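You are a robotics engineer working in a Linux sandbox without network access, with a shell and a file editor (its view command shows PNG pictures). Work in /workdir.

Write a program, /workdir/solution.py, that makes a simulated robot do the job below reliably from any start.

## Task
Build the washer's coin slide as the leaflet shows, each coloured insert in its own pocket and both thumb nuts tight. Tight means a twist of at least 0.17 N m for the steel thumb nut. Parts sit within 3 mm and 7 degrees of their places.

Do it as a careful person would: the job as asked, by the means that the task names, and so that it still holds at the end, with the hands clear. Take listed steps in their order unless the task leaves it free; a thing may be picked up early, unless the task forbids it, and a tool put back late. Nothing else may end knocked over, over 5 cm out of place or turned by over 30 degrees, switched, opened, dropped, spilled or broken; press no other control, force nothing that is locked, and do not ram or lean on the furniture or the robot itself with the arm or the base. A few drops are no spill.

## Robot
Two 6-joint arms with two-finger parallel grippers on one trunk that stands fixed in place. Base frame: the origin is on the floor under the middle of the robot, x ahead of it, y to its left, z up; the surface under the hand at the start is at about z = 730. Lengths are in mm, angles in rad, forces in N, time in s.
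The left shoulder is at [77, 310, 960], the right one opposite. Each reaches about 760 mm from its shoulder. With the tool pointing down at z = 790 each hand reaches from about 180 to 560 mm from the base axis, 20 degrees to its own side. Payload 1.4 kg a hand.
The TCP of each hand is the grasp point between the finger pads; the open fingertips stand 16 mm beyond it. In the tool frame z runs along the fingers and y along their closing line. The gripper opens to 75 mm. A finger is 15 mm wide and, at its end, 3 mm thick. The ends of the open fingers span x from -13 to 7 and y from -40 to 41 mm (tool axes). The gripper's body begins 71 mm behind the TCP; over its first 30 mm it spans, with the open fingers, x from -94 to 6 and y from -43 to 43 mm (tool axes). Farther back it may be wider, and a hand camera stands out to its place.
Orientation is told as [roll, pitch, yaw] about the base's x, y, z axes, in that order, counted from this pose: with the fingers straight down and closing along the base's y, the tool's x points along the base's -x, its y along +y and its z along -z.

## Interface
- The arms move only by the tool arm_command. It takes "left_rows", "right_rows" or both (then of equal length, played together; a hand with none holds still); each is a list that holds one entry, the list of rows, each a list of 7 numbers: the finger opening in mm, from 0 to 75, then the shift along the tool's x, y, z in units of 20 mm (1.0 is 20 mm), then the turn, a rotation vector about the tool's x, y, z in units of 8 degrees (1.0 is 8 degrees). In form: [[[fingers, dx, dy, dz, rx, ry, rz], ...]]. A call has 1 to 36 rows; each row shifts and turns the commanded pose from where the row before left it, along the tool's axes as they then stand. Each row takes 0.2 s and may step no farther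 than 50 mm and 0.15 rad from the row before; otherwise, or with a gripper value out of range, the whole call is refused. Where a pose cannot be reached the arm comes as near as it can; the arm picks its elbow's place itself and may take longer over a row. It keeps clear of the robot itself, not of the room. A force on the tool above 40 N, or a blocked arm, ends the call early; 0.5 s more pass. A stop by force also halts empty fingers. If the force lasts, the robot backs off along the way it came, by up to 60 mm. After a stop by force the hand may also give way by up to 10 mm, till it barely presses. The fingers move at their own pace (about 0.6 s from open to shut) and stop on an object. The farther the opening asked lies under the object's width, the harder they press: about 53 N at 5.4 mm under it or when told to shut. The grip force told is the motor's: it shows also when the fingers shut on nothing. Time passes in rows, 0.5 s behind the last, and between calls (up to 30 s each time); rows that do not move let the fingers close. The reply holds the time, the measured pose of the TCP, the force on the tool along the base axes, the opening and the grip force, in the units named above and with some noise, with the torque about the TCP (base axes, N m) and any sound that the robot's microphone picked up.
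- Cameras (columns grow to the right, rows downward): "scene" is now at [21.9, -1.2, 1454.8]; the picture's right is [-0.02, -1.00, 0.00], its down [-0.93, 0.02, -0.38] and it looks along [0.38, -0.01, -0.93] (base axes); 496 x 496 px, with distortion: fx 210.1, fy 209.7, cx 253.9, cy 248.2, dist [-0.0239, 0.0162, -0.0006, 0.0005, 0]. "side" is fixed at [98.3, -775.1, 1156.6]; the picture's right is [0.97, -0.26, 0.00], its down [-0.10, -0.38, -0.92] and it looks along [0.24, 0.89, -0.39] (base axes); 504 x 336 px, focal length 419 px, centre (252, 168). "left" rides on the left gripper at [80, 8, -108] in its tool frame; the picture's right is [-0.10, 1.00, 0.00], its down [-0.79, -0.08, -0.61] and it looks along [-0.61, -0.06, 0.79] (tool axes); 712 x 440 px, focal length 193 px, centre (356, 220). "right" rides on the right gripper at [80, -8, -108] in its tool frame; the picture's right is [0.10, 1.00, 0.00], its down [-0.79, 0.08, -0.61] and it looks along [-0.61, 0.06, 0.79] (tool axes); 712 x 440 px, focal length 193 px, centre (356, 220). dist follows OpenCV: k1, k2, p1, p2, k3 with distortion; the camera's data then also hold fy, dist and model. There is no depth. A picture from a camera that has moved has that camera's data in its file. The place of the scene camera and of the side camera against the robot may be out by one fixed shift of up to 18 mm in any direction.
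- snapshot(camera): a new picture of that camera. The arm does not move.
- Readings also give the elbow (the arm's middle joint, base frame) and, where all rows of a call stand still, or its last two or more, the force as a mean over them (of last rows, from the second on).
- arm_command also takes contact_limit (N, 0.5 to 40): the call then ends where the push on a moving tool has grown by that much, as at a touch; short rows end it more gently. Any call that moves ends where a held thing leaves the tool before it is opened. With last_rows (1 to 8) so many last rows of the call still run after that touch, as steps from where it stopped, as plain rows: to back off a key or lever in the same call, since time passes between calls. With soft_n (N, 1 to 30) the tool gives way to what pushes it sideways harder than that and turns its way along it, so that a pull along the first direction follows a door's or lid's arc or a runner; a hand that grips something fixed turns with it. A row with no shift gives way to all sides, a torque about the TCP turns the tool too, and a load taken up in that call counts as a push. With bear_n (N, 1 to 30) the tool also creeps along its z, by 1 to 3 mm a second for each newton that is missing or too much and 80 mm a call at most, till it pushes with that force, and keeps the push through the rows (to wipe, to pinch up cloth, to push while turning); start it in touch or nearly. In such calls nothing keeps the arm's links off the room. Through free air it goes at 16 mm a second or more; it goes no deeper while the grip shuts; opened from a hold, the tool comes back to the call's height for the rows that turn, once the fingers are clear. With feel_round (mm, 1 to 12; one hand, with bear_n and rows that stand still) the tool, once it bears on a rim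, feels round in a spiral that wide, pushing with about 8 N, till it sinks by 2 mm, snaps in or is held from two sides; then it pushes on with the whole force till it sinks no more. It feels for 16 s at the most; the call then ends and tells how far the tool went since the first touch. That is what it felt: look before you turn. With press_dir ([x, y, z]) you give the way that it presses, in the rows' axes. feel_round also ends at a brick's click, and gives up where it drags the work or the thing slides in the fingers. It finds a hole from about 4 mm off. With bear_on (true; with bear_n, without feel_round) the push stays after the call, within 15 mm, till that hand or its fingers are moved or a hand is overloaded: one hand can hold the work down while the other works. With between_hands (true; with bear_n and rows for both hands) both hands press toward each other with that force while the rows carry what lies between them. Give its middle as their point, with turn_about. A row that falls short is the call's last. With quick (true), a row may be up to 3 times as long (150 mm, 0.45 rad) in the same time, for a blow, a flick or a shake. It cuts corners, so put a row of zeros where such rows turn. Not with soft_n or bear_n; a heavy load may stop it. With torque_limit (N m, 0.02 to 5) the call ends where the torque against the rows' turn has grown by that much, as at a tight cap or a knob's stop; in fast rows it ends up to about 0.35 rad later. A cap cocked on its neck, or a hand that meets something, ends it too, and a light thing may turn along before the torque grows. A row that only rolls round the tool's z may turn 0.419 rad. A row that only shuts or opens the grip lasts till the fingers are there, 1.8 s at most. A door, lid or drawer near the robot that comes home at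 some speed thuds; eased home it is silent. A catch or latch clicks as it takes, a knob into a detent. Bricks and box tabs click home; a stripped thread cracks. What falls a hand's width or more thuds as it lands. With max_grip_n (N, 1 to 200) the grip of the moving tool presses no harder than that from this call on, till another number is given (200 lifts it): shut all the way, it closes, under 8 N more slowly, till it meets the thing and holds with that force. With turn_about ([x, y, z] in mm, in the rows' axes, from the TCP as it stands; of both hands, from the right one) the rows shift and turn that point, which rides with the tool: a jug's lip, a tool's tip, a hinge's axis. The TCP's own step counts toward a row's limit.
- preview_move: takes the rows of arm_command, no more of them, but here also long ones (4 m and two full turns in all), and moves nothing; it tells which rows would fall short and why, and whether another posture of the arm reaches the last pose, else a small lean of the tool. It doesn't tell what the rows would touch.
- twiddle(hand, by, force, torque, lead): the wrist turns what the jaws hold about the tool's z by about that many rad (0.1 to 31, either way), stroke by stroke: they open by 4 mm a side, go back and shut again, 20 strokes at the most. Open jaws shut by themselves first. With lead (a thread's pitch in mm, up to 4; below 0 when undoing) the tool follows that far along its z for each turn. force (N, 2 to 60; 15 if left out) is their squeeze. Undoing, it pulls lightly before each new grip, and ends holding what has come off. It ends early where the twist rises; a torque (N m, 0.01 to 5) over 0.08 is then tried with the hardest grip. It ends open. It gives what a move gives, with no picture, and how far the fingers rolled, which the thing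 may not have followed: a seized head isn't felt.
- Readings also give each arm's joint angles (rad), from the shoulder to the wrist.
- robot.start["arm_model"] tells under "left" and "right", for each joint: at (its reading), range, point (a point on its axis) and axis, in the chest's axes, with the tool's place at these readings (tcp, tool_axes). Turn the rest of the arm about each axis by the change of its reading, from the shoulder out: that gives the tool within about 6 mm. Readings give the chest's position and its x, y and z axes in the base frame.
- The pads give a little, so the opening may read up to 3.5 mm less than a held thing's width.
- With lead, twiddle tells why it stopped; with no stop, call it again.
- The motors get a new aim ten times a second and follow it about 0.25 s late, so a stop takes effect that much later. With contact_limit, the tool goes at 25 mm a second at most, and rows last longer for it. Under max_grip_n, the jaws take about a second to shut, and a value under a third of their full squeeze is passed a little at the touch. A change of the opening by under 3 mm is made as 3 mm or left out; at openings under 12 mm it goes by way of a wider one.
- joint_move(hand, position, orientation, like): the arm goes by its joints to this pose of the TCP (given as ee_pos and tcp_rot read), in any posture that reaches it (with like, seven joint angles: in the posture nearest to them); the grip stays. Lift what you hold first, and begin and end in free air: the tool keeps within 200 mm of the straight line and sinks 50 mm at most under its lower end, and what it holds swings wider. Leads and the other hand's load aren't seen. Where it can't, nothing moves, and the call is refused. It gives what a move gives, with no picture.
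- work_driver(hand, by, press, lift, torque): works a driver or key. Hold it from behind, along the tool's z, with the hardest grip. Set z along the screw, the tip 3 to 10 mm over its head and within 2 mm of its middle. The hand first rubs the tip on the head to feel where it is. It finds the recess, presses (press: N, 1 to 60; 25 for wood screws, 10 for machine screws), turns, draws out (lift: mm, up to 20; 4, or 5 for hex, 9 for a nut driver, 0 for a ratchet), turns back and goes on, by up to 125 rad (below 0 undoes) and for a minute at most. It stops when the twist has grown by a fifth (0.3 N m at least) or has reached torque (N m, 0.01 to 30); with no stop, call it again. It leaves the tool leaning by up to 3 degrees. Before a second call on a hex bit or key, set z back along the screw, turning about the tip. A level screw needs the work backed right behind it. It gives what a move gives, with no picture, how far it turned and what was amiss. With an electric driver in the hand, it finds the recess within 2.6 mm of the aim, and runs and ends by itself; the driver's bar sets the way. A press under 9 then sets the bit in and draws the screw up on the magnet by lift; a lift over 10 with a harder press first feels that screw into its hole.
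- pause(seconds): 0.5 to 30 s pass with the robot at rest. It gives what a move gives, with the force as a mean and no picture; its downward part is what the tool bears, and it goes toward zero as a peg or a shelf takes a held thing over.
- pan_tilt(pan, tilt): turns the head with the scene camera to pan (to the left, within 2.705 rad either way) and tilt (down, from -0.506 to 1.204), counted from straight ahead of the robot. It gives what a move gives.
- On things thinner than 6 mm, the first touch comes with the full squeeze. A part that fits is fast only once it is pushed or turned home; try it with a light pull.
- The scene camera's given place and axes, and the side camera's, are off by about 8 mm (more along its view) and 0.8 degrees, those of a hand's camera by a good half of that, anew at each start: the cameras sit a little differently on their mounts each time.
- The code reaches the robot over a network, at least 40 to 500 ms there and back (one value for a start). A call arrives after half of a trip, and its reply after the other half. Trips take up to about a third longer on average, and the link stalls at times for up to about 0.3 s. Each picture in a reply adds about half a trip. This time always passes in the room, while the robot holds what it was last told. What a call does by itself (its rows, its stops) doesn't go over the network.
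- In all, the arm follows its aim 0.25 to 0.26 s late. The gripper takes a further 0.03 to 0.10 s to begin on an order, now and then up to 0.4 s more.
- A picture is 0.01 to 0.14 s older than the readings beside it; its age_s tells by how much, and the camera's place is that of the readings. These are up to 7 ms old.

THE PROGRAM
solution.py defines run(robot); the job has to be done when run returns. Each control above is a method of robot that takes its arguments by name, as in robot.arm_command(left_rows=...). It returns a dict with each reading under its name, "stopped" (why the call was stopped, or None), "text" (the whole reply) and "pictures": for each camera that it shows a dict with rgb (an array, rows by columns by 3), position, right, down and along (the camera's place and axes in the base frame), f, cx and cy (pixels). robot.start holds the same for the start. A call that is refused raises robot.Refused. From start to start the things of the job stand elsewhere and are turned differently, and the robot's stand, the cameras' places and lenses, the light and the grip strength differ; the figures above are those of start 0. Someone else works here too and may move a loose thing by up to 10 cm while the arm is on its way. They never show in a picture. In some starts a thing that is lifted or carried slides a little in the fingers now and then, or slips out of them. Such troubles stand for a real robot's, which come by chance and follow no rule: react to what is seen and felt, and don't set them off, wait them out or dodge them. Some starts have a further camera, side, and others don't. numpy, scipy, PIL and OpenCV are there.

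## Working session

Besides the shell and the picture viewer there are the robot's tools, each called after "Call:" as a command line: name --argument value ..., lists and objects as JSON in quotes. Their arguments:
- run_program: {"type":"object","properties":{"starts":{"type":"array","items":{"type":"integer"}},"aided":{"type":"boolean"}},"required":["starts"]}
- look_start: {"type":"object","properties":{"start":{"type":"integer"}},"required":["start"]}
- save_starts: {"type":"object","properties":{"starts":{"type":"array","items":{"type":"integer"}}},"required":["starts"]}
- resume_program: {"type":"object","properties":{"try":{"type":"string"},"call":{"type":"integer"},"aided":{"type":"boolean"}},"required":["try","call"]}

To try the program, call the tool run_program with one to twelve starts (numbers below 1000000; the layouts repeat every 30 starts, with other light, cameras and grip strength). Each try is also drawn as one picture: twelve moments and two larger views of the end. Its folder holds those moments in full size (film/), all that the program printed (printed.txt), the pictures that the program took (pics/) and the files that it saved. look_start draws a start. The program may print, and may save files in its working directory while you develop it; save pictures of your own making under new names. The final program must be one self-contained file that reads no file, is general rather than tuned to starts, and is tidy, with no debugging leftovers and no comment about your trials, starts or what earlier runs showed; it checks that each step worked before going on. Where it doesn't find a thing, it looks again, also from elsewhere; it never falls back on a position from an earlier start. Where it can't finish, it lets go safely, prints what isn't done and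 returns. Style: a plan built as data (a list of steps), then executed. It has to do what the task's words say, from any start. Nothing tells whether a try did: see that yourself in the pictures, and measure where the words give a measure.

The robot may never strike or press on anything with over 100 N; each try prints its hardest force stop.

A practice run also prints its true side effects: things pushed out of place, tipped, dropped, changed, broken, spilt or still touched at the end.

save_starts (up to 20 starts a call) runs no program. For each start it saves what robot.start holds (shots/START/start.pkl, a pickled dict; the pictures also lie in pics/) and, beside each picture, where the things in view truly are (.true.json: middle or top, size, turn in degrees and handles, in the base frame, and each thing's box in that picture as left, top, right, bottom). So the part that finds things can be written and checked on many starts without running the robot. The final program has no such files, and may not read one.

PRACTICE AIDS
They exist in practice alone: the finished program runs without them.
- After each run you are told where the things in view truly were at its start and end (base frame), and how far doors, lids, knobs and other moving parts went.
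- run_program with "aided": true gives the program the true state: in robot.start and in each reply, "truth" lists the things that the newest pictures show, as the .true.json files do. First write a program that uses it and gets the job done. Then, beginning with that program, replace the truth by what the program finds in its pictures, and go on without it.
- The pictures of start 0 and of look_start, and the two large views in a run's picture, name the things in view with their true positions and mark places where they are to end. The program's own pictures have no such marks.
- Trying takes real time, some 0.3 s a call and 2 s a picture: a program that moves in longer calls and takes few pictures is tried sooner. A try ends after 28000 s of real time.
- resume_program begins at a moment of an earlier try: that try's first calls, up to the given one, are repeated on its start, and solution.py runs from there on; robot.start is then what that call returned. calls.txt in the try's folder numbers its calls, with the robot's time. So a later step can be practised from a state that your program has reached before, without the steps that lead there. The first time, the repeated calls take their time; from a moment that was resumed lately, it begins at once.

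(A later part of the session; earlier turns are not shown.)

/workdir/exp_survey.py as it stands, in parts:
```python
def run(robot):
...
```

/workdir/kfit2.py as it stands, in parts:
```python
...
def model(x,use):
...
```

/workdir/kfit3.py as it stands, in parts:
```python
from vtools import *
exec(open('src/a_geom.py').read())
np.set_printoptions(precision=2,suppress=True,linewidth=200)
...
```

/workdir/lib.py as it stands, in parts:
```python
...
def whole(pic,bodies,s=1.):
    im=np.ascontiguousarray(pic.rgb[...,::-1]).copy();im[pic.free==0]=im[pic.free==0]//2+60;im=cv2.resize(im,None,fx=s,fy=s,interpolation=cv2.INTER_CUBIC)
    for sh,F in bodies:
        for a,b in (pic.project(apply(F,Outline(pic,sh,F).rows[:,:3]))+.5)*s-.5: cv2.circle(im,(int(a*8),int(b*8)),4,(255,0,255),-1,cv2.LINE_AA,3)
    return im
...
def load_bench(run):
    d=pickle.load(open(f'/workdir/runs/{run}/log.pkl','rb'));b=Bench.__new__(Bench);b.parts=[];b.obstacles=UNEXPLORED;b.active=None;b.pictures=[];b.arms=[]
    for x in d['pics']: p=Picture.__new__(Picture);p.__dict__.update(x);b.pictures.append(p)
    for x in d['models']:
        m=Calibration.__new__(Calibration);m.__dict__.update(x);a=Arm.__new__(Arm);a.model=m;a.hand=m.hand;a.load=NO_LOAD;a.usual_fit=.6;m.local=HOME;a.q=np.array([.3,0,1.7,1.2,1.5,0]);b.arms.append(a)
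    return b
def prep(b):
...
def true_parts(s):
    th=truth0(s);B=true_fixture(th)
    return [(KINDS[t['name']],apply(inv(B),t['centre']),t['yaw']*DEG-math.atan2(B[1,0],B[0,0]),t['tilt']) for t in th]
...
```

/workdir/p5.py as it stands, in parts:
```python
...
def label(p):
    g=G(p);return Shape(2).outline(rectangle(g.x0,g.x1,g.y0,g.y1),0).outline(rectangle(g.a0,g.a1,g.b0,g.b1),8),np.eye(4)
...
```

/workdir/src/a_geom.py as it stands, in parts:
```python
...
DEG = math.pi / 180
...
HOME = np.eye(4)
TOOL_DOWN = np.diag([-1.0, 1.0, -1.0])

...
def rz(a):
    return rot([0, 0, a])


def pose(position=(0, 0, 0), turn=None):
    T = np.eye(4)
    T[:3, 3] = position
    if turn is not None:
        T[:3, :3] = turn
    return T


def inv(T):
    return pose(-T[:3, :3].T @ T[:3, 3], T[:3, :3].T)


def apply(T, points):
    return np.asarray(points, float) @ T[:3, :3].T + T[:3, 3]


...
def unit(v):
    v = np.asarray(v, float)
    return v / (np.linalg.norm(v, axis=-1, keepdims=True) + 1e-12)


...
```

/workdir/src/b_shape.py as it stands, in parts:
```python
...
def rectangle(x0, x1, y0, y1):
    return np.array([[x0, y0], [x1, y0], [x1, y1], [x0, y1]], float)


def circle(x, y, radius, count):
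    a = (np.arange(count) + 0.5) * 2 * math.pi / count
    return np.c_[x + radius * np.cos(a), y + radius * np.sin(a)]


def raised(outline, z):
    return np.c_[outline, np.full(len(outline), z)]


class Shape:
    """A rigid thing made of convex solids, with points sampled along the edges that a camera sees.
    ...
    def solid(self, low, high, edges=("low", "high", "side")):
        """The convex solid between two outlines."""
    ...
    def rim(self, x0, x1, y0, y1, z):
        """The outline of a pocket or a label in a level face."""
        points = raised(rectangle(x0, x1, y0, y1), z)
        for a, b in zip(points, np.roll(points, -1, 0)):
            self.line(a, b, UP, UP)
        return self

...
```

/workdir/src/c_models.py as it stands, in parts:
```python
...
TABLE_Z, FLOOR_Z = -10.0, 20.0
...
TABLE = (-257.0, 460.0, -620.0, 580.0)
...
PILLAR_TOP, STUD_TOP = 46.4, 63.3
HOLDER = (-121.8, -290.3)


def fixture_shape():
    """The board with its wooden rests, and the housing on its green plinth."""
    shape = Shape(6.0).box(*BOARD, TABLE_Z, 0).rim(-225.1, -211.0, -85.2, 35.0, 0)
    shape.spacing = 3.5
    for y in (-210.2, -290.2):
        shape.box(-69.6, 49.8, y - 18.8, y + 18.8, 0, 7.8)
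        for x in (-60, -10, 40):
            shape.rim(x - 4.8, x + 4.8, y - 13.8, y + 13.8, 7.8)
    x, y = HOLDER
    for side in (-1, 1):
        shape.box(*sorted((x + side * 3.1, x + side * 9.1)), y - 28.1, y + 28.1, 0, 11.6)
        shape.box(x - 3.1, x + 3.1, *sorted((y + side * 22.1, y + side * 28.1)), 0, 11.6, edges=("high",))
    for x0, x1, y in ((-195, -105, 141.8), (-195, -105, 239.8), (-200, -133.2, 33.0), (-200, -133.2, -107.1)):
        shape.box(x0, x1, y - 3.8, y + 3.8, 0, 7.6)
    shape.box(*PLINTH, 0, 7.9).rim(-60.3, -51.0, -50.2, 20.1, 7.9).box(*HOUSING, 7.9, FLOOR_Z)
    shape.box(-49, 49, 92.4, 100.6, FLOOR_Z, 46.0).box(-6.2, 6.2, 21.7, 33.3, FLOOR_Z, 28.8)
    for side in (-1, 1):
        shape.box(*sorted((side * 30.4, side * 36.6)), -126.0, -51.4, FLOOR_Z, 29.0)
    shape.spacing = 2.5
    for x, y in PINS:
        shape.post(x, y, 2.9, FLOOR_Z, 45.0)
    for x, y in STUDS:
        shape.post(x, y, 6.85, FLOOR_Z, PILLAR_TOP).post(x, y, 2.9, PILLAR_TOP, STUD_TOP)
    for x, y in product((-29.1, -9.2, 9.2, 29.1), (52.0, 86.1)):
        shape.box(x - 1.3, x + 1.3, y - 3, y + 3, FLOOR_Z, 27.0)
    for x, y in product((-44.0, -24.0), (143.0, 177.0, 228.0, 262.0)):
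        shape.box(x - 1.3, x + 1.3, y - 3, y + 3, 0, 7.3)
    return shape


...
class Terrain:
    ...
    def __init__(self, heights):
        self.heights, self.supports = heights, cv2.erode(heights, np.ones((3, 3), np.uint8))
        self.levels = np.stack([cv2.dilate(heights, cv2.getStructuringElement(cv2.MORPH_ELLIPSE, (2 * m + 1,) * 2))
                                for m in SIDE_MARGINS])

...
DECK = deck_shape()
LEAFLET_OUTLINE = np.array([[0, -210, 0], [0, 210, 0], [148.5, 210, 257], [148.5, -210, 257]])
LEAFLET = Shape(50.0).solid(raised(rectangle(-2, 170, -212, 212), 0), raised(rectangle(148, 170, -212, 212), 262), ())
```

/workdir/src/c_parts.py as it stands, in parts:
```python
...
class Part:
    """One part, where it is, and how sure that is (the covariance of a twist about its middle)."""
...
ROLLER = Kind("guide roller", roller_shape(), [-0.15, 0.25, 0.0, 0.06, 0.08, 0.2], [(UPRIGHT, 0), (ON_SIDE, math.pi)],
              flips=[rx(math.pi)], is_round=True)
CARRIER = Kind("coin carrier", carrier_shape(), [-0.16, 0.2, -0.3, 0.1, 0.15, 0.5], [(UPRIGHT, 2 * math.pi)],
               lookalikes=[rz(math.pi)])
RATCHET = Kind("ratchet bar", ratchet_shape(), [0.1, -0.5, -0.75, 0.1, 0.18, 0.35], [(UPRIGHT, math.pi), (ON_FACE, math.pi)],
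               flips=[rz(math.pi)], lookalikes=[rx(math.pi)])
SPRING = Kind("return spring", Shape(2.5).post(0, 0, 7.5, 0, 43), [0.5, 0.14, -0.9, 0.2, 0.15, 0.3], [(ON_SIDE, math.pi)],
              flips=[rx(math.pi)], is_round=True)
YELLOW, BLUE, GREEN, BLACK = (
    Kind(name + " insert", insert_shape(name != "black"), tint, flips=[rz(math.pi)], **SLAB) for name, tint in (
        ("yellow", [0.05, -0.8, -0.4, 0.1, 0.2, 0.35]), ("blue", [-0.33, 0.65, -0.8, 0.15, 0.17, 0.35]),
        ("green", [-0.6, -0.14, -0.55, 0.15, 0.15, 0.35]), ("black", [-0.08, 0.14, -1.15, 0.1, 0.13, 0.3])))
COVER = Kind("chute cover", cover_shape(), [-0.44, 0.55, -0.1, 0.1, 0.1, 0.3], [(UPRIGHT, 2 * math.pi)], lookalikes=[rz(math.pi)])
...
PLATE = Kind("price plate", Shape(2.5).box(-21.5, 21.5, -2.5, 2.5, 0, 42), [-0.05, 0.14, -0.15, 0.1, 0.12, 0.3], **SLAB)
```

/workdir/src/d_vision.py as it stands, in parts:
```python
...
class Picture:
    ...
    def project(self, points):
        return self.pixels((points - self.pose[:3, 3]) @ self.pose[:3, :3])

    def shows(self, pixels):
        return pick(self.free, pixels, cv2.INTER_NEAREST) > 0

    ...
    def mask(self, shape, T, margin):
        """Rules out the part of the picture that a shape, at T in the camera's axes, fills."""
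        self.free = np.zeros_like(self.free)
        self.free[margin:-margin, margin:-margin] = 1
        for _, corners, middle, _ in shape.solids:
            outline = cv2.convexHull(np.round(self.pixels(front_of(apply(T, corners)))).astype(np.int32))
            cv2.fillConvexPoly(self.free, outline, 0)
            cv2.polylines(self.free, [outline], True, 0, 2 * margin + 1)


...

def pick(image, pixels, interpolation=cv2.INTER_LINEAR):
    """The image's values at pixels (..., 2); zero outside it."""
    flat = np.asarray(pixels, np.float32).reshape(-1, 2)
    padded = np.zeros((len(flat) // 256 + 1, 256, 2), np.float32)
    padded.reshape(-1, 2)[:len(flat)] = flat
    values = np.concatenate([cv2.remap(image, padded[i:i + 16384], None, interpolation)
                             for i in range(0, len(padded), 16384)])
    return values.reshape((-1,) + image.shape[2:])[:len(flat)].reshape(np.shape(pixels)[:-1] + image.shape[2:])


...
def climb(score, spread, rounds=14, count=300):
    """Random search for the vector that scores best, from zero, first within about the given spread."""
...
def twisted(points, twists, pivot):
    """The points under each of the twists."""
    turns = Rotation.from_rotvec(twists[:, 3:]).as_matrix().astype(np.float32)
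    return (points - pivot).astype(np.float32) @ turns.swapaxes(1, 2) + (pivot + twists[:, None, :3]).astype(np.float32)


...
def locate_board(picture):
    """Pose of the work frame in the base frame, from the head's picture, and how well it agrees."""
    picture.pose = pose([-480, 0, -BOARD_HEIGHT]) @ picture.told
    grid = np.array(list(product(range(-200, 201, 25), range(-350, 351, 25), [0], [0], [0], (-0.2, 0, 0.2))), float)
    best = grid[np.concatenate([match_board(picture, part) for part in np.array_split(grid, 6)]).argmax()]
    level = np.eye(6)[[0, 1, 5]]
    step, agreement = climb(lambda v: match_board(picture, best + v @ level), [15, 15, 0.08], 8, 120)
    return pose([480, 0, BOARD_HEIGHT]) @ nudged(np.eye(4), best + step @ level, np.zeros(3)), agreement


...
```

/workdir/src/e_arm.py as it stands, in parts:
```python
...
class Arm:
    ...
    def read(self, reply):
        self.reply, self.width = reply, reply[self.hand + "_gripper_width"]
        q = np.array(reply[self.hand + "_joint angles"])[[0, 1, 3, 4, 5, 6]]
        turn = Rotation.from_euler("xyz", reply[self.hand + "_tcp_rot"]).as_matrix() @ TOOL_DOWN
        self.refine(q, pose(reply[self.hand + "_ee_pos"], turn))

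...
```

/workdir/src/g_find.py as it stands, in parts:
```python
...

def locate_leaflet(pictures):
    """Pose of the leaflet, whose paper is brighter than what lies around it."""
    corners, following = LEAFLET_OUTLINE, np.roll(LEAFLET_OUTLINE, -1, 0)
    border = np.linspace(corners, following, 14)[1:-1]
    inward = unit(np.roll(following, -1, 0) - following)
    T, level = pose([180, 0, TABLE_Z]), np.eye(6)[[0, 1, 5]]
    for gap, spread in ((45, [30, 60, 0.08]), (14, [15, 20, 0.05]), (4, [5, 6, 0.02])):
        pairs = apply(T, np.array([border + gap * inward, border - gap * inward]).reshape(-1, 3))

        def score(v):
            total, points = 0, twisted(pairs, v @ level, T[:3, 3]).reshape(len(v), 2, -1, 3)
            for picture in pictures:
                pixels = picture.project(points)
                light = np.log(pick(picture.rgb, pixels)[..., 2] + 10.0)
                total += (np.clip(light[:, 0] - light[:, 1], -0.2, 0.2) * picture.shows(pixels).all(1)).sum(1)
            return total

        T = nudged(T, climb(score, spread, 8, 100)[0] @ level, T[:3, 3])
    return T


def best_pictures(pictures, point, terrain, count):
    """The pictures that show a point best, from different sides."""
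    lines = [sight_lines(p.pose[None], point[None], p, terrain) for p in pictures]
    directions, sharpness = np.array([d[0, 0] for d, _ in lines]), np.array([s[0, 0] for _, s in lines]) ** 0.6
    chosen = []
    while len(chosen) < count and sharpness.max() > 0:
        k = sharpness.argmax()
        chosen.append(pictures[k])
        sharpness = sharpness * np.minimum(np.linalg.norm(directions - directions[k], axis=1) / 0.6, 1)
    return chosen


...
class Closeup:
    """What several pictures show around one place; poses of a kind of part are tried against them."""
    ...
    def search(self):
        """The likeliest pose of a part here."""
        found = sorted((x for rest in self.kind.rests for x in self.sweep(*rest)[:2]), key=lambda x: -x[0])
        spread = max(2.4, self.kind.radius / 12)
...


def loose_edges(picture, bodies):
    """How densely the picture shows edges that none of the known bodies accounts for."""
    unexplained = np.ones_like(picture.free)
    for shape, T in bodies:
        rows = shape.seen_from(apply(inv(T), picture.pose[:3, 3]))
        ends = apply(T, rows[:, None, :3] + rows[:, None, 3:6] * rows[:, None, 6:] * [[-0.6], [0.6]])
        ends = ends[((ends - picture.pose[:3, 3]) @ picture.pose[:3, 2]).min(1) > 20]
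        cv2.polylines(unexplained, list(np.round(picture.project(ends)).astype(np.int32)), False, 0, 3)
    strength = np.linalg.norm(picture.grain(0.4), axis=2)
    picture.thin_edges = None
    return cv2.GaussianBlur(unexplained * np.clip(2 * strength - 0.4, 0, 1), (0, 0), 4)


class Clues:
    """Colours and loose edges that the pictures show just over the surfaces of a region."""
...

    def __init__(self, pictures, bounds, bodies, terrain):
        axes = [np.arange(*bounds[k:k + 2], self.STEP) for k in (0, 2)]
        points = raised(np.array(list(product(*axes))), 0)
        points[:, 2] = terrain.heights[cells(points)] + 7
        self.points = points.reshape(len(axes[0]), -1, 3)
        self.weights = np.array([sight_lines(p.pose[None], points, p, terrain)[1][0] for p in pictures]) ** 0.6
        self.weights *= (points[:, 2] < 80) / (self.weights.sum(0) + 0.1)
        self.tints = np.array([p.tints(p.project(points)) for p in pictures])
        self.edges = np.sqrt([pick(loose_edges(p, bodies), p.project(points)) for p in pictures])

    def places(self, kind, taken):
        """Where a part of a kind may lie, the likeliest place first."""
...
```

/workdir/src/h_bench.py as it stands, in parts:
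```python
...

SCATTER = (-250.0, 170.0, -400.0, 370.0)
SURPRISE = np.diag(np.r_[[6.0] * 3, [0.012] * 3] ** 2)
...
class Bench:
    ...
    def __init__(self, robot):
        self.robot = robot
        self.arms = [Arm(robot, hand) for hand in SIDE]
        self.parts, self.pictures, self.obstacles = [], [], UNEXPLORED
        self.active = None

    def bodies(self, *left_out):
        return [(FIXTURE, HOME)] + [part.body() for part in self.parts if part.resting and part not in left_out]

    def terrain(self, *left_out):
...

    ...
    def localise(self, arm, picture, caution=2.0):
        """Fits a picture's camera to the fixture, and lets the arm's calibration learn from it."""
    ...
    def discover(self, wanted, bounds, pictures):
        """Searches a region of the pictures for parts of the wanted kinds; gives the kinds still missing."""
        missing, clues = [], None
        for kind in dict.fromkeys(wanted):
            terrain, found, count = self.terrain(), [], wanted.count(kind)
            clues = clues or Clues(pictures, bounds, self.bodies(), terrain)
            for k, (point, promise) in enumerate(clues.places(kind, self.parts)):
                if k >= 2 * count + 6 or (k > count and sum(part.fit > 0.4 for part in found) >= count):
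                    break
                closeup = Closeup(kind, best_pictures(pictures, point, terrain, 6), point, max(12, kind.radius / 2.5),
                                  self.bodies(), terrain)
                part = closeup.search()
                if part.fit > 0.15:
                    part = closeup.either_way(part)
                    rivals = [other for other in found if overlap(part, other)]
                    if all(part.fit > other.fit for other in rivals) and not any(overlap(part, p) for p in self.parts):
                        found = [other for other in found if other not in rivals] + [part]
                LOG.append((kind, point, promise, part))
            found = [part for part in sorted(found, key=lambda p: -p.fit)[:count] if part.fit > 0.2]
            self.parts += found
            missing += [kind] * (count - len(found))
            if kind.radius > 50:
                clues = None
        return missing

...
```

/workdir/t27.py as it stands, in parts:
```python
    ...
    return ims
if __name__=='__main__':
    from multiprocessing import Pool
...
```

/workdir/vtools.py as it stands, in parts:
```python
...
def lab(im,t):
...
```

View /workdir/v/a.png

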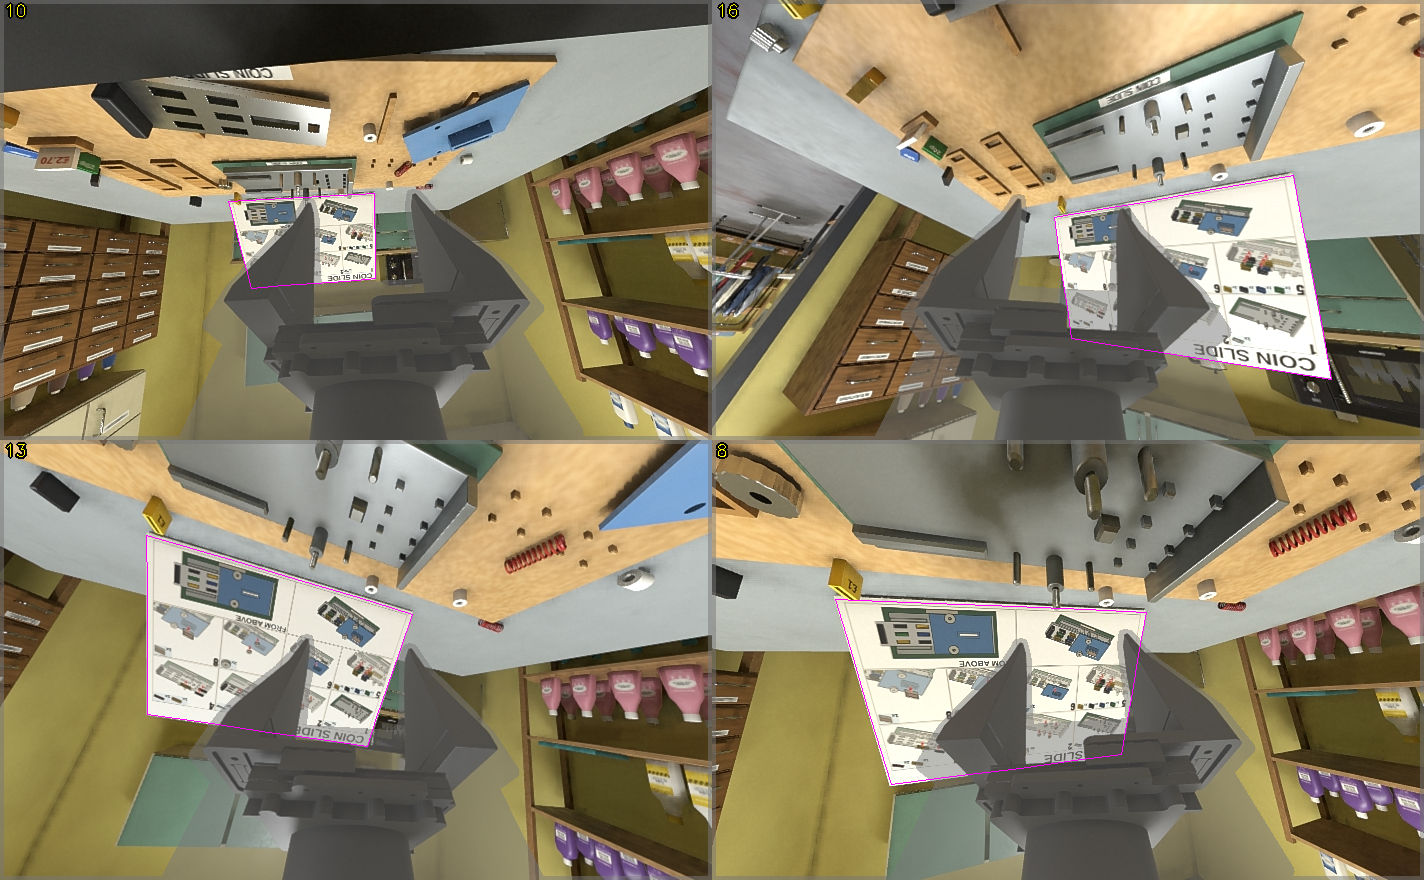

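```bash
cd /workdir && python - <<'E'
import re
s=open('src/g_find.py').read()
a=s.index('def locate_leaflet');b=s.index('def best_pictures')
s=s[:a]+'''def locate_leaflet(pictures):
    """Pose of the leaflet, whose paper is brighter than what lies around it."""
    corners, following = LEAFLET_OUTLINE, np.roll(LEAFLET_OUTLINE, -1, 0)
    border = np.linspace(corners, following, 14)[1:-1]
    inward = unit(np.roll(following, -1, 0) - following)

    def contrast(places, gap):
        pairs = np.array([border + gap * inward, border - gap * inward]).reshape(-1, 3)
        total, points = 0, twisted(pairs, places @ LEVEL, np.zeros(3)).reshape(len(places), 2, -1, 3)
        for picture in pictures:
            pixels = picture.project(points)
            light = np.log(pick(picture.rgb, pixels).min(-1) + 10.0)
            total += (np.clip(light[:, 0] - light[:, 1], -0.3, 0.3) * picture.shows(pixels).all(1)).sum(1)
        return total

    grid = np.array(list(product(range(100, 300, 14), range(-200, 201, 16), np.arange(-0.24, 0.25, 0.08))))
    place = grid[contrast(grid, 12).argmax()]
    place = place + climb(lambda v: contrast(place + v, 5), [8, 10, 0.04], 8, 100)[0]
    return pose([*place[:2], 0], rz(place[2]))


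'''+s[b:]
open('src/g_find.py','w').write(s)
s=open('src/a_geom.py').read()
s=s.replace("TOOL_DOWN = np.diag","LEVEL = np.eye(6)[[0, 1, 5]]\nTOOL_DOWN = np.diag")
open('src/a_geom.py','w').write(s)
s=open('src/d_vision.py').read()
s=s.replace("    level = np.eye(6)[[0, 1, 5]]\n","").replace("v @ level","v @ LEVEL").replace("step @ level","step @ LEVEL")
open('src/d_vision.py','w').write(s)
E
cat > t30.py <<'E'
from lib import *
def go(run):
    b=prep(load_bench(run));t=time.time();L=locate_leaflet(b.pictures)
    print(run,L[:2,3].round(),round(math.atan2(L[1,0],L[0,0])/DEG,1),'%.1fs'%(time.time()-t),b.arms[0].model.board[:2,3].round(),flush=True)
    sc=[p.shows(p.project(apply(L,np.linspace(LEAFLET_OUTLINE,np.roll(LEAFLET_OUTLINE,-1,0),8).reshape(-1,3)))).mean() for p in b.pictures]
    p=b.pictures[np.argmax(sc)];im=whole(p,[],.5)
    cv2.polylines(im,[(.5*p.project(apply(L,np.linspace(LEAFLET_OUTLINE,np.roll(LEAFLET_OUTLINE,-1,0),5).swapaxes(0,1).reshape(-1,3)))).astype('i4')],True,(255,0,255),1)
    return lab(im,run[4:])
if __name__=='__main__':
    from multiprocessing import Pool
    cv2.setNumThreads(1)
    with Pool(2) as P: ims=P.map(go,sys.argv[1:],1)
    grid(ims,4,'v/a.png')
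E
export OMP_NUM_THREADS=1 OPENBLAS_NUM_THREADS=1; python t30.py $(cd runs; ls -d 014_* 017_*)
```

```text
014_start1 [181.  32.] -13.0 1.0s [508. 113.]
014_start3 [154.  -7.] 4.2 1.0s [548.   3.]
014_start8 [172.  53.] -1.6 0.9s [570. 112.]
014_start5 [168.  -8.] -10.5 0.9s [555.  73.]
017_start0 [166. -32.] 2.1 0.9s [475.  56.]
017_start10 [169.  31.] -0.3 0.9s [543. 110.]
017_start12 [145. -94.] -0.6 0.9s [399.  89.]
017_start11 [181. -15.] -5.9 0.9s [517.  80.]
017_start13 [177. -15.] -7.1 0.8s [565.  -9.]
017_start14 [172. -15.] 4.4 0.9s [547.  90.]
017_start15 [182. -22.] -4.1 0.7s [478.  90.]
017_start2 [162.  55.] -0.1 1.0s [456.  -9.]
017_start4 [160. -95.] -6.3 0.7s [557.  58.]
017_start6 [144.  24.] 0.7 0.9s [544.  16.]
017_start7 [175. -79.] 0.4 0.7s [469.  44.]
017_start9 [165.  -1.] 3.9 0.8s [410. -25.]
```

View /workdir/v/a.png

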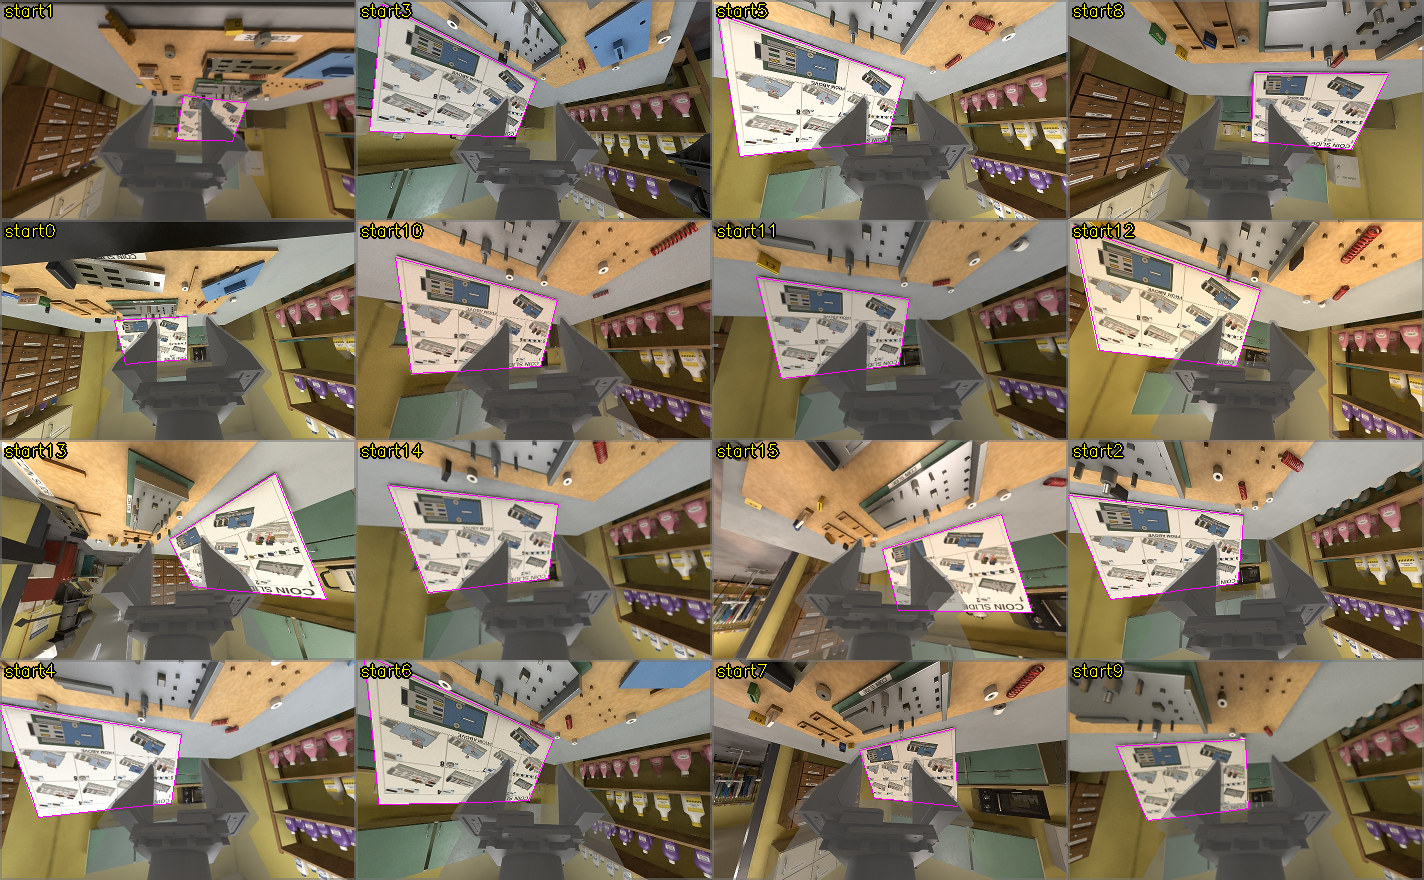

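```bash
cd /workdir && python - <<'E'
s=open('src/g_find.py').read()
s=s.replace('''def loose_edges(picture, bodies):
    """How densely the picture shows edges that none of the known bodies accounts for."""
    unexplained = np.ones_like(picture.free)
''','''def loose_edges(picture, bodies, printed):
    """How densely the picture shows edges that neither the known bodies nor the printed sheets account for."""
    unexplained = np.ones_like(picture.free)
    for outline in printed:
        fill(unexplained, picture, apply(inv(picture.pose), outline), 2)
''')
s=s.replace("def __init__(self, pictures, bounds, bodies, terrain):\n        axes","def __init__(self, pictures, bounds, bodies, printed, terrain):\n        axes").replace("loose_edges(p, bodies), p","loose_edges(p, bodies, printed), p")
open('src/g_find.py','w').write(s)
s=open('src/d_vision.py').read()
a=s.index("        for _, corners, middle, _ in shape.solids:\n            outline = cv2.convexHull");b=s.index("def pick(")
s=s[:a]+'''        for _, corners, _, _ in shape.solids:
            fill(self.free, self, apply(T, corners), margin)


def fill(image, picture, corners, margin, nearest=8.0):
    """Blanks what a convex solid covers; its corners are in the camera's axes."""
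    ahead, behind = corners[corners[:, 2] >= nearest], corners[corners[:, 2] < nearest]
    if len(ahead):
        cuts = [a + (b - a) * (a[2] - nearest) / (a[2] - b[2]) for a in ahead for b in behind]
        outline = cv2.convexHull(np.round(picture.pixels(np.vstack([ahead] + cuts))).astype(np.int32))
        cv2.fillConvexPoly(image, outline, 0)
        cv2.polylines(image, [outline], True, 0, 2 * margin + 1)


'''+s[b:]
open('src/d_vision.py','w').write(s)
s=open('src/c_models.py').read()
s=s.replace("HOLDER = (-121.8, -290.3)\n","HOLDER = (-121.8, -290.3)\nLABELS = [(-225.1, -211.0, -85.2, 35.0, 0.0), (-60.3, -51.0, -50.2, 20.1, 7.9)]\n")
s=s.replace(".rim(-225.1, -211.0, -85.2, 35.0, 0)",".rim(*LABELS[0])").replace(".rim(-60.3, -51.0, -50.2, 20.1, 7.9)",".rim(*LABELS[1])")
open('src/c_models.py','w').write(s)
s=open('src/h_bench.py').read()
s=s.replace("SCATTER = (-250.0, 170.0,","SCATTER = (-260.0, 170.0,")
s=s.replace("Clues(pictures, bounds, self.bodies(), terrain)","Clues(pictures, bounds, self.bodies(), self.printed, terrain)")
s=s.replace("        self.active = None\n\n    def bodies","        self.printed = [raised(rectangle(*label[:4]), label[4]) for label in LABELS]\n        self.active = None\n\n    def bodies")
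open('src/h_bench.py','w').write(s)
E
cat >> lib.py <<'E'
def ready(run):
    """bench with second-pass poses, leaflet; cached"""
    b=prep(load_bench(run));f=f'/workdir/runs/{run}/ready.pkl'
    if os.path.exists(f):
        d=pickle.load(open(f,'rb'))
        for p,T in zip(b.pictures,d['poses']): p.pose=T
        for a,m in zip(b.arms,d['models']): a.model.__dict__.update(m)
    else:
        for a in b.arms:
            for p in b.pictures:
                if p.hand==a.hand: b.localise(a,p)
        d=dict(poses=[p.pose for p in b.pictures],L=locate_leaflet(b.pictures),models=[a.model.__dict__ for a in b.arms]);pickle.dump(d,open(f,'wb'))
    for p in b.pictures: p.__dict__.pop('hues',None)
    b.obstacles=[(LEAFLET,d['L'])];b.printed=[raised(rectangle(*l[:4]),l[4]) for l in LABELS]+[apply(d['L'],LEAFLET_OUTLINE)];b.L=d['L']
    return b
RUNS=sorted([os.path.basename(r) for r in glob.glob('/workdir/runs/014_*')+glob.glob('/workdir/runs/017_*')+glob.glob('/workdir/runs/018_*')+glob.glob('/workdir/runs/019_*')],key=lambda r:int(r.split('start')[1]))
def pmap(f,xs):
    from multiprocessing import Pool
    cv2.setNumThreads(1)
    with Pool(2) as P: return P.map(f,xs,1)
E
cat > t31.py <<'E'
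from lib import *
def go(run):
    b=ready(run);s=int(run.split('start')[1]);tp=true_parts(s)
    for k,c,yaw,tl in tp:
        if k in(COVER,CARRIER): b.parts.append(Closeup(k,best_pictures(b.pictures,c,b.terrain(),6),c,25,b.bodies(),b.terrain()).search())
    c=Clues(b.pictures,SCATTER,b.bodies(),b.printed,b.terrain());out=[]
    for kind in(SPRING,BLUE,GREEN,YELLOW,PLATE,ROLLER,BLACK,RATCHET):
        pl=[p for p,_ in itertools.islice(c.places(kind,b.parts),40)]
        out.append(kind.name[:5]+' '+','.join(str(next((i for i,p in enumerate(pl) if np.linalg.norm((p-x)[:2])<max(12,kind.radius/2.5)),'X')) for k,x,_,_ in tp if k is kind))
    print(s,' | '.join(out),flush=True)
    im=cv2.cvtColor(cv2.resize(np.clip(510*(c.weights*c.edges).sum(0).reshape(c.points.shape[:2]),0,255).astype('u1'),None,fx=2,fy=2,interpolation=0),cv2.COLOR_GRAY2BGR)
    for k,p,_,_ in tp: cv2.circle(im,(int((p[1]-SCATTER[2])*.5+1),int((p[0]-SCATTER[0])*.5+1)),10,(0,255,0),1)
    return lab(im,s)
if __name__=='__main__': grid(pmap(go,RUNS),4,'v/a.png')
E
export OMP_NUM_THREADS=1 OPENBLAS_NUM_THREADS=1; time python t31.py
```

```text
0 retur 0,3 | blue  0 | green 0 | yello 0,1 | price X | guide X,X,15,1 | black 4,3 | ratch 0
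1 retur 2,0 | blue  0 | green 0 | yello 4,0 | price X | guide 2,0,9,13 | black 3,0 | ratch 2
2 retur 3,0 | blue  0 | green 0 | yello 0,1 | price X | guide 23,1,8,2 | black 4,0 | ratch 9
3 retur 0,2 | blue  0 | green 0 | yello 0,1 | price X | guide 7,26,5,2 | black 0,7 | ratch 1
4 retur 0,5 | blue  0 | green 0 | yello 0,1 | price X | guide 38,33,X,18 | black 3,2 | ratch 21
5 retur 1,0 | blue  0 | green 0 | yello 0,1 | price X | guide X,X,0,33 | black 14,2 | ratch 0
6 retur 3,0 | blue  0 | green 0 | yello 0,1 | price X | guide 12,X,31,39 | black 11,0 | ratch 0
7 retur 0,1 | blue  0 | green 0 | yello 0,1 | price X | guide 1,0,24,X | black 1,2 | ratch 5
8 retur 0,1 | blue  0 | green 0 | yello 3,0 | price X | guide X,4,X,0 | black 1,0 | ratch 0
9 retur 2,0 | blue  0 | green 0 | yello 1,0 | price X | guide 6,3,0,1 | black 3,1 | ratch 0
10 retur 0,1 | blue  1 | green 0 | yello 0,1 | price X | guide X,30,X,37 | black X,0 | ratch 1
11 retur 0,2 | blue  0 | green 0 | yello 0,2 | price X | guide 9,1,2,11 | black 0,X | ratch 9
12 retur 2,0 | blue  0 | green 0 | yello 3,0 | price X | guide 24,2,4,0 | black 9,2 | ratch 1
13 retur 1,0 | blue  0 | green 1 | yello 1,0 | price X | guide 27,0,12,X | black X,0 | ratch 0
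14 retur 2,0 | blue  0 | green 0 | yello 0,3 | price X | guide 34,2,24,0 | black 0,2 | ratch 0
15 retur 0,2 | blue  0 | green 0 | yello 1,0 | price X | guide 1,13,3,17 | black 0,1 | ratch 0
real	1m0.183s
user	1m53.686s
sys	0m1.337s
```

View /workdir/v/a.png

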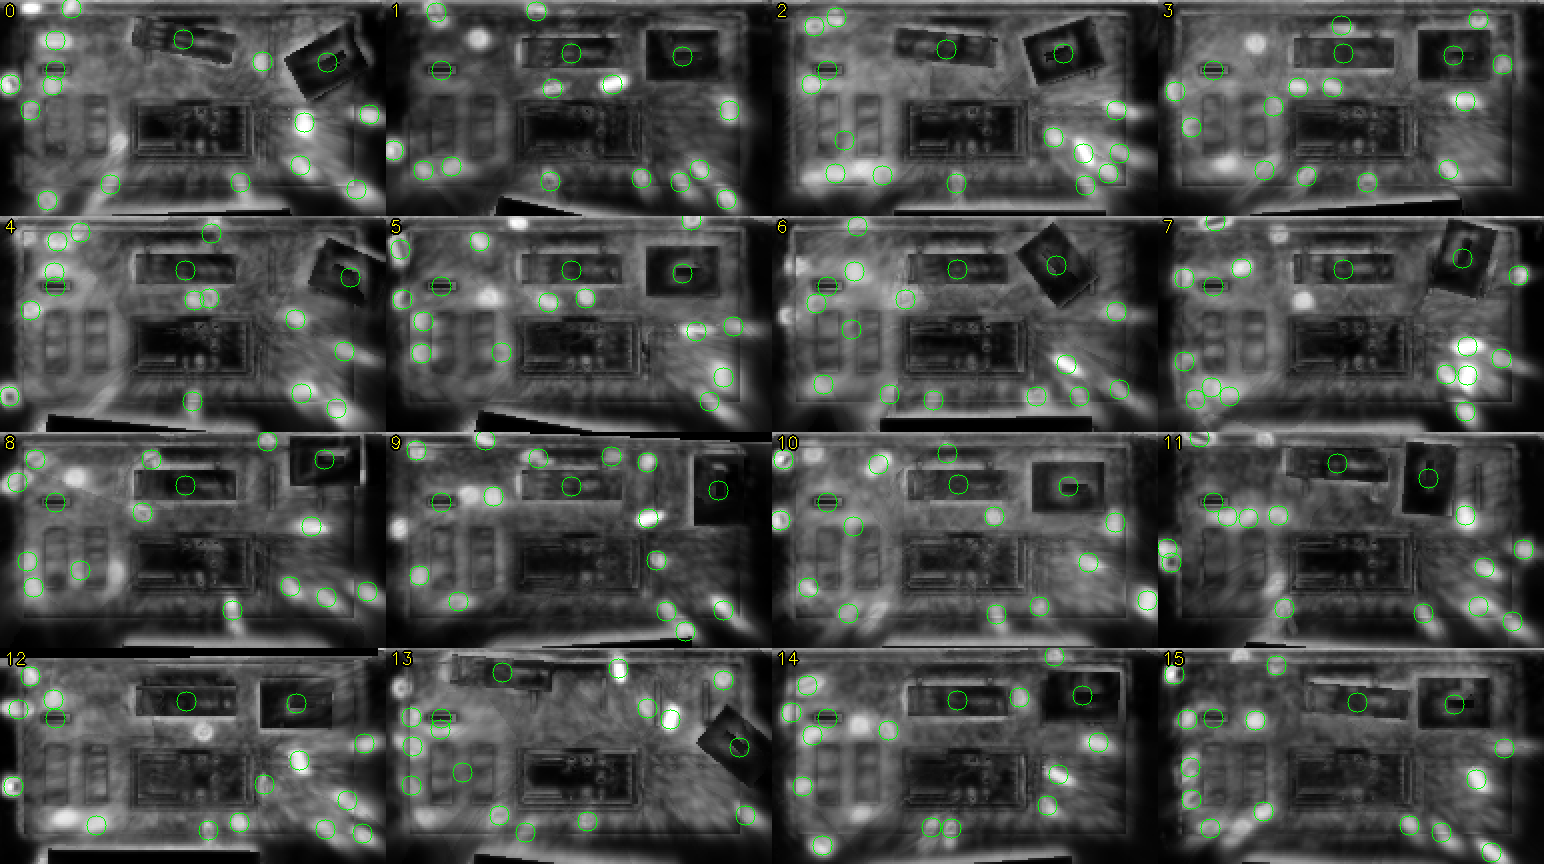

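```bash
cd /workdir && python - <<'E'
s=open('src/g_find.py').read()
s=s.replace("np.clip(2 * strength - 0.4, 0, 1)","np.clip(4 * strength - 1.8, 0, 1)")
s=s.replace("picture, apply(inv(picture.pose), outline), 2)","picture, apply(inv(picture.pose), outline), 3)")
open('src/g_find.py','w').write(s)
s=open('src/c_models.py').read()
s=s.replace("LEAFLET = Shape(50.0).solid(raised(rectangle(-2, 170, -212, 212), 0), raised(rectangle(148, 170, -212, 212), 262), ())",
"LEAFLET = Shape(50.0).solid(raised(rectangle(-9, 170, -213, 213), TABLE_Z), raised(rectangle(148, 170, -213, 213), 262), ())")
open('src/c_models.py','w').write(s)
s=open('lib.py').read()
s=s.replace("+[apply(d['L'],LEAFLET_OUTLINE)]","+[apply(d['L'],LEAFLET.solids[0][1]),apply(inv(b.arms[0].model.board),DECK.solids[0][1]),raised(rectangle(-600,TABLE[0],-900,900),TABLE_Z)]")
open('lib.py','w').write(s)
E
cat > t31.py <<'E'
from lib import *
def go(run):
    b=ready(run);s=int(run.split('start')[1]);tp=true_parts(s)
    for k,c,yaw,tl in tp:
        if k in(COVER,CARRIER,PLATE): b.parts.append(Closeup(k,best_pictures(b.pictures,c,b.terrain(),6),c,25,b.bodies(),b.terrain()).search())
    c=Clues(b.pictures,SCATTER,b.bodies(),b.printed,b.terrain());out=[];marks=[]
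    for kind in(SPRING,BLUE,GREEN,YELLOW,BLACK,RATCHET,ROLLER):
        pl=[p for p,_ in itertools.islice(c.places(kind,b.parts),40)]
        out.append(kind.name[:5]+' '+','.join(str(next((i for i,p in enumerate(pl) if np.linalg.norm((p-x)[:2])<max(12,kind.radius/2.5)),'X')) for k,x,_,_ in tp if k is kind))
        b.parts+=[Part(ROLLER,pose(x-[0,0,9])) for k,x,_,_ in tp if k is kind]
    print(s,' | '.join(out),'plate %.2f'%b.parts[2].fit,flush=True)
    im=cv2.cvtColor(cv2.resize(np.clip(600*(c.weights*c.edges).sum(0).reshape(c.points.shape[:2]),0,255).astype('u1'),None,fx=2,fy=2,interpolation=0),cv2.COLOR_GRAY2BGR)
    for k,p,_,_ in tp: cv2.circle(im,(int((p[1]-SCATTER[2])*.5+1),int((p[0]-SCATTER[0])*.5+1)),10,(0,255,0) if k is not ROLLER else (255,100,0),1)
    for p in pl[:10]: cv2.circle(im,(int((p[1]-SCATTER[2])*.5+1),int((p[0]-SCATTER[0])*.5+1)),2,(0,0,255),-1)
    return lab(im,s)
if __name__=='__main__': grid(pmap(go,RUNS),4,'v/a.png')
E
export OMP_NUM_THREADS=1 OPENBLAS_NUM_THREADS=1; time python t31.py
```

```text
0 retur 0,3 | blue  0 | green 0 | yello 1,0 | black 2,1 | ratch 0 | guide 27,19,8,0 plate 0.50
1 retur 2,0 | blue  0 | green 0 | yello 6,0 | black 3,0 | ratch 1 | guide 2,0,8,9 plate 0.34
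3 retur 0,3 | blue  0 | green 0 | yello 0,1 | black 0,6 | ratch 0 | guide 5,7,4,3 plate 0.40
2 retur 3,0 | blue  0 | green 0 | yello 0,1 | black 4,0 | ratch 4 | guide 10,1,2,0 plate 0.45
4 retur 0,1 | blue  0 | green 0 | yello 0,1 | black 3,2 | ratch 20 | guide 19,12,20,5 plate 0.40
5 retur 1,0 | blue  0 | green 0 | yello 0,1 | black 7,0 | ratch 0 | guide 11,23,13,8 plate 0.32
6 retur 4,0 | blue  0 | green 0 | yello 0,2 | black 13,0 | ratch 0 | guide 22,X,3,9 plate 0.41
7 retur 0,1 | blue  0 | green 0 | yello 0,1 | black 1,2 | ratch 17 | guide 1,0,12,21 plate 0.52
8 retur 0,1 | blue  0 | green 0 | yello 3,0 | black 1,0 | ratch 0 | guide 13,10,34,0 plate 0.47
9 retur 2,0 | blue  0 | green 0 | yello 1,0 | black 17,1 | ratch 1 | guide 5,0,X,10 plate 0.43
10 retur 1,0 | blue  1 | green 0 | yello 0,1 | black X,0 | ratch 1 | guide 14,0,18,16 plate 0.40
11 retur 0,2 | blue  0 | green 0 | yello 0,1 | black 0,X | ratch 24 | guide 9,0,2,8 plate 0.39
12 retur 2,0 | blue  0 | green 0 | yello 2,0 | black 8,7 | ratch 0 | guide 12,2,6,0 plate 0.52
13 retur 1,0 | blue  0 | green 0 | yello 1,0 | black X,0 | ratch 0 | guide 10,0,6,24 plate 0.35
14 retur 2,0 | blue  0 | green 0 | yello 0,2 | black 0,2 | ratch 0 | guide 13,9,8,0 plate 0.48
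15 retur 0,2 | blue  0 | green 0 | yello 1,0 | black 0,1 | ratch 0 | guide 1,5,2,7 plate 0.44
real	0m49.860s
user	1m34.652s
sys	0m0.870s
```

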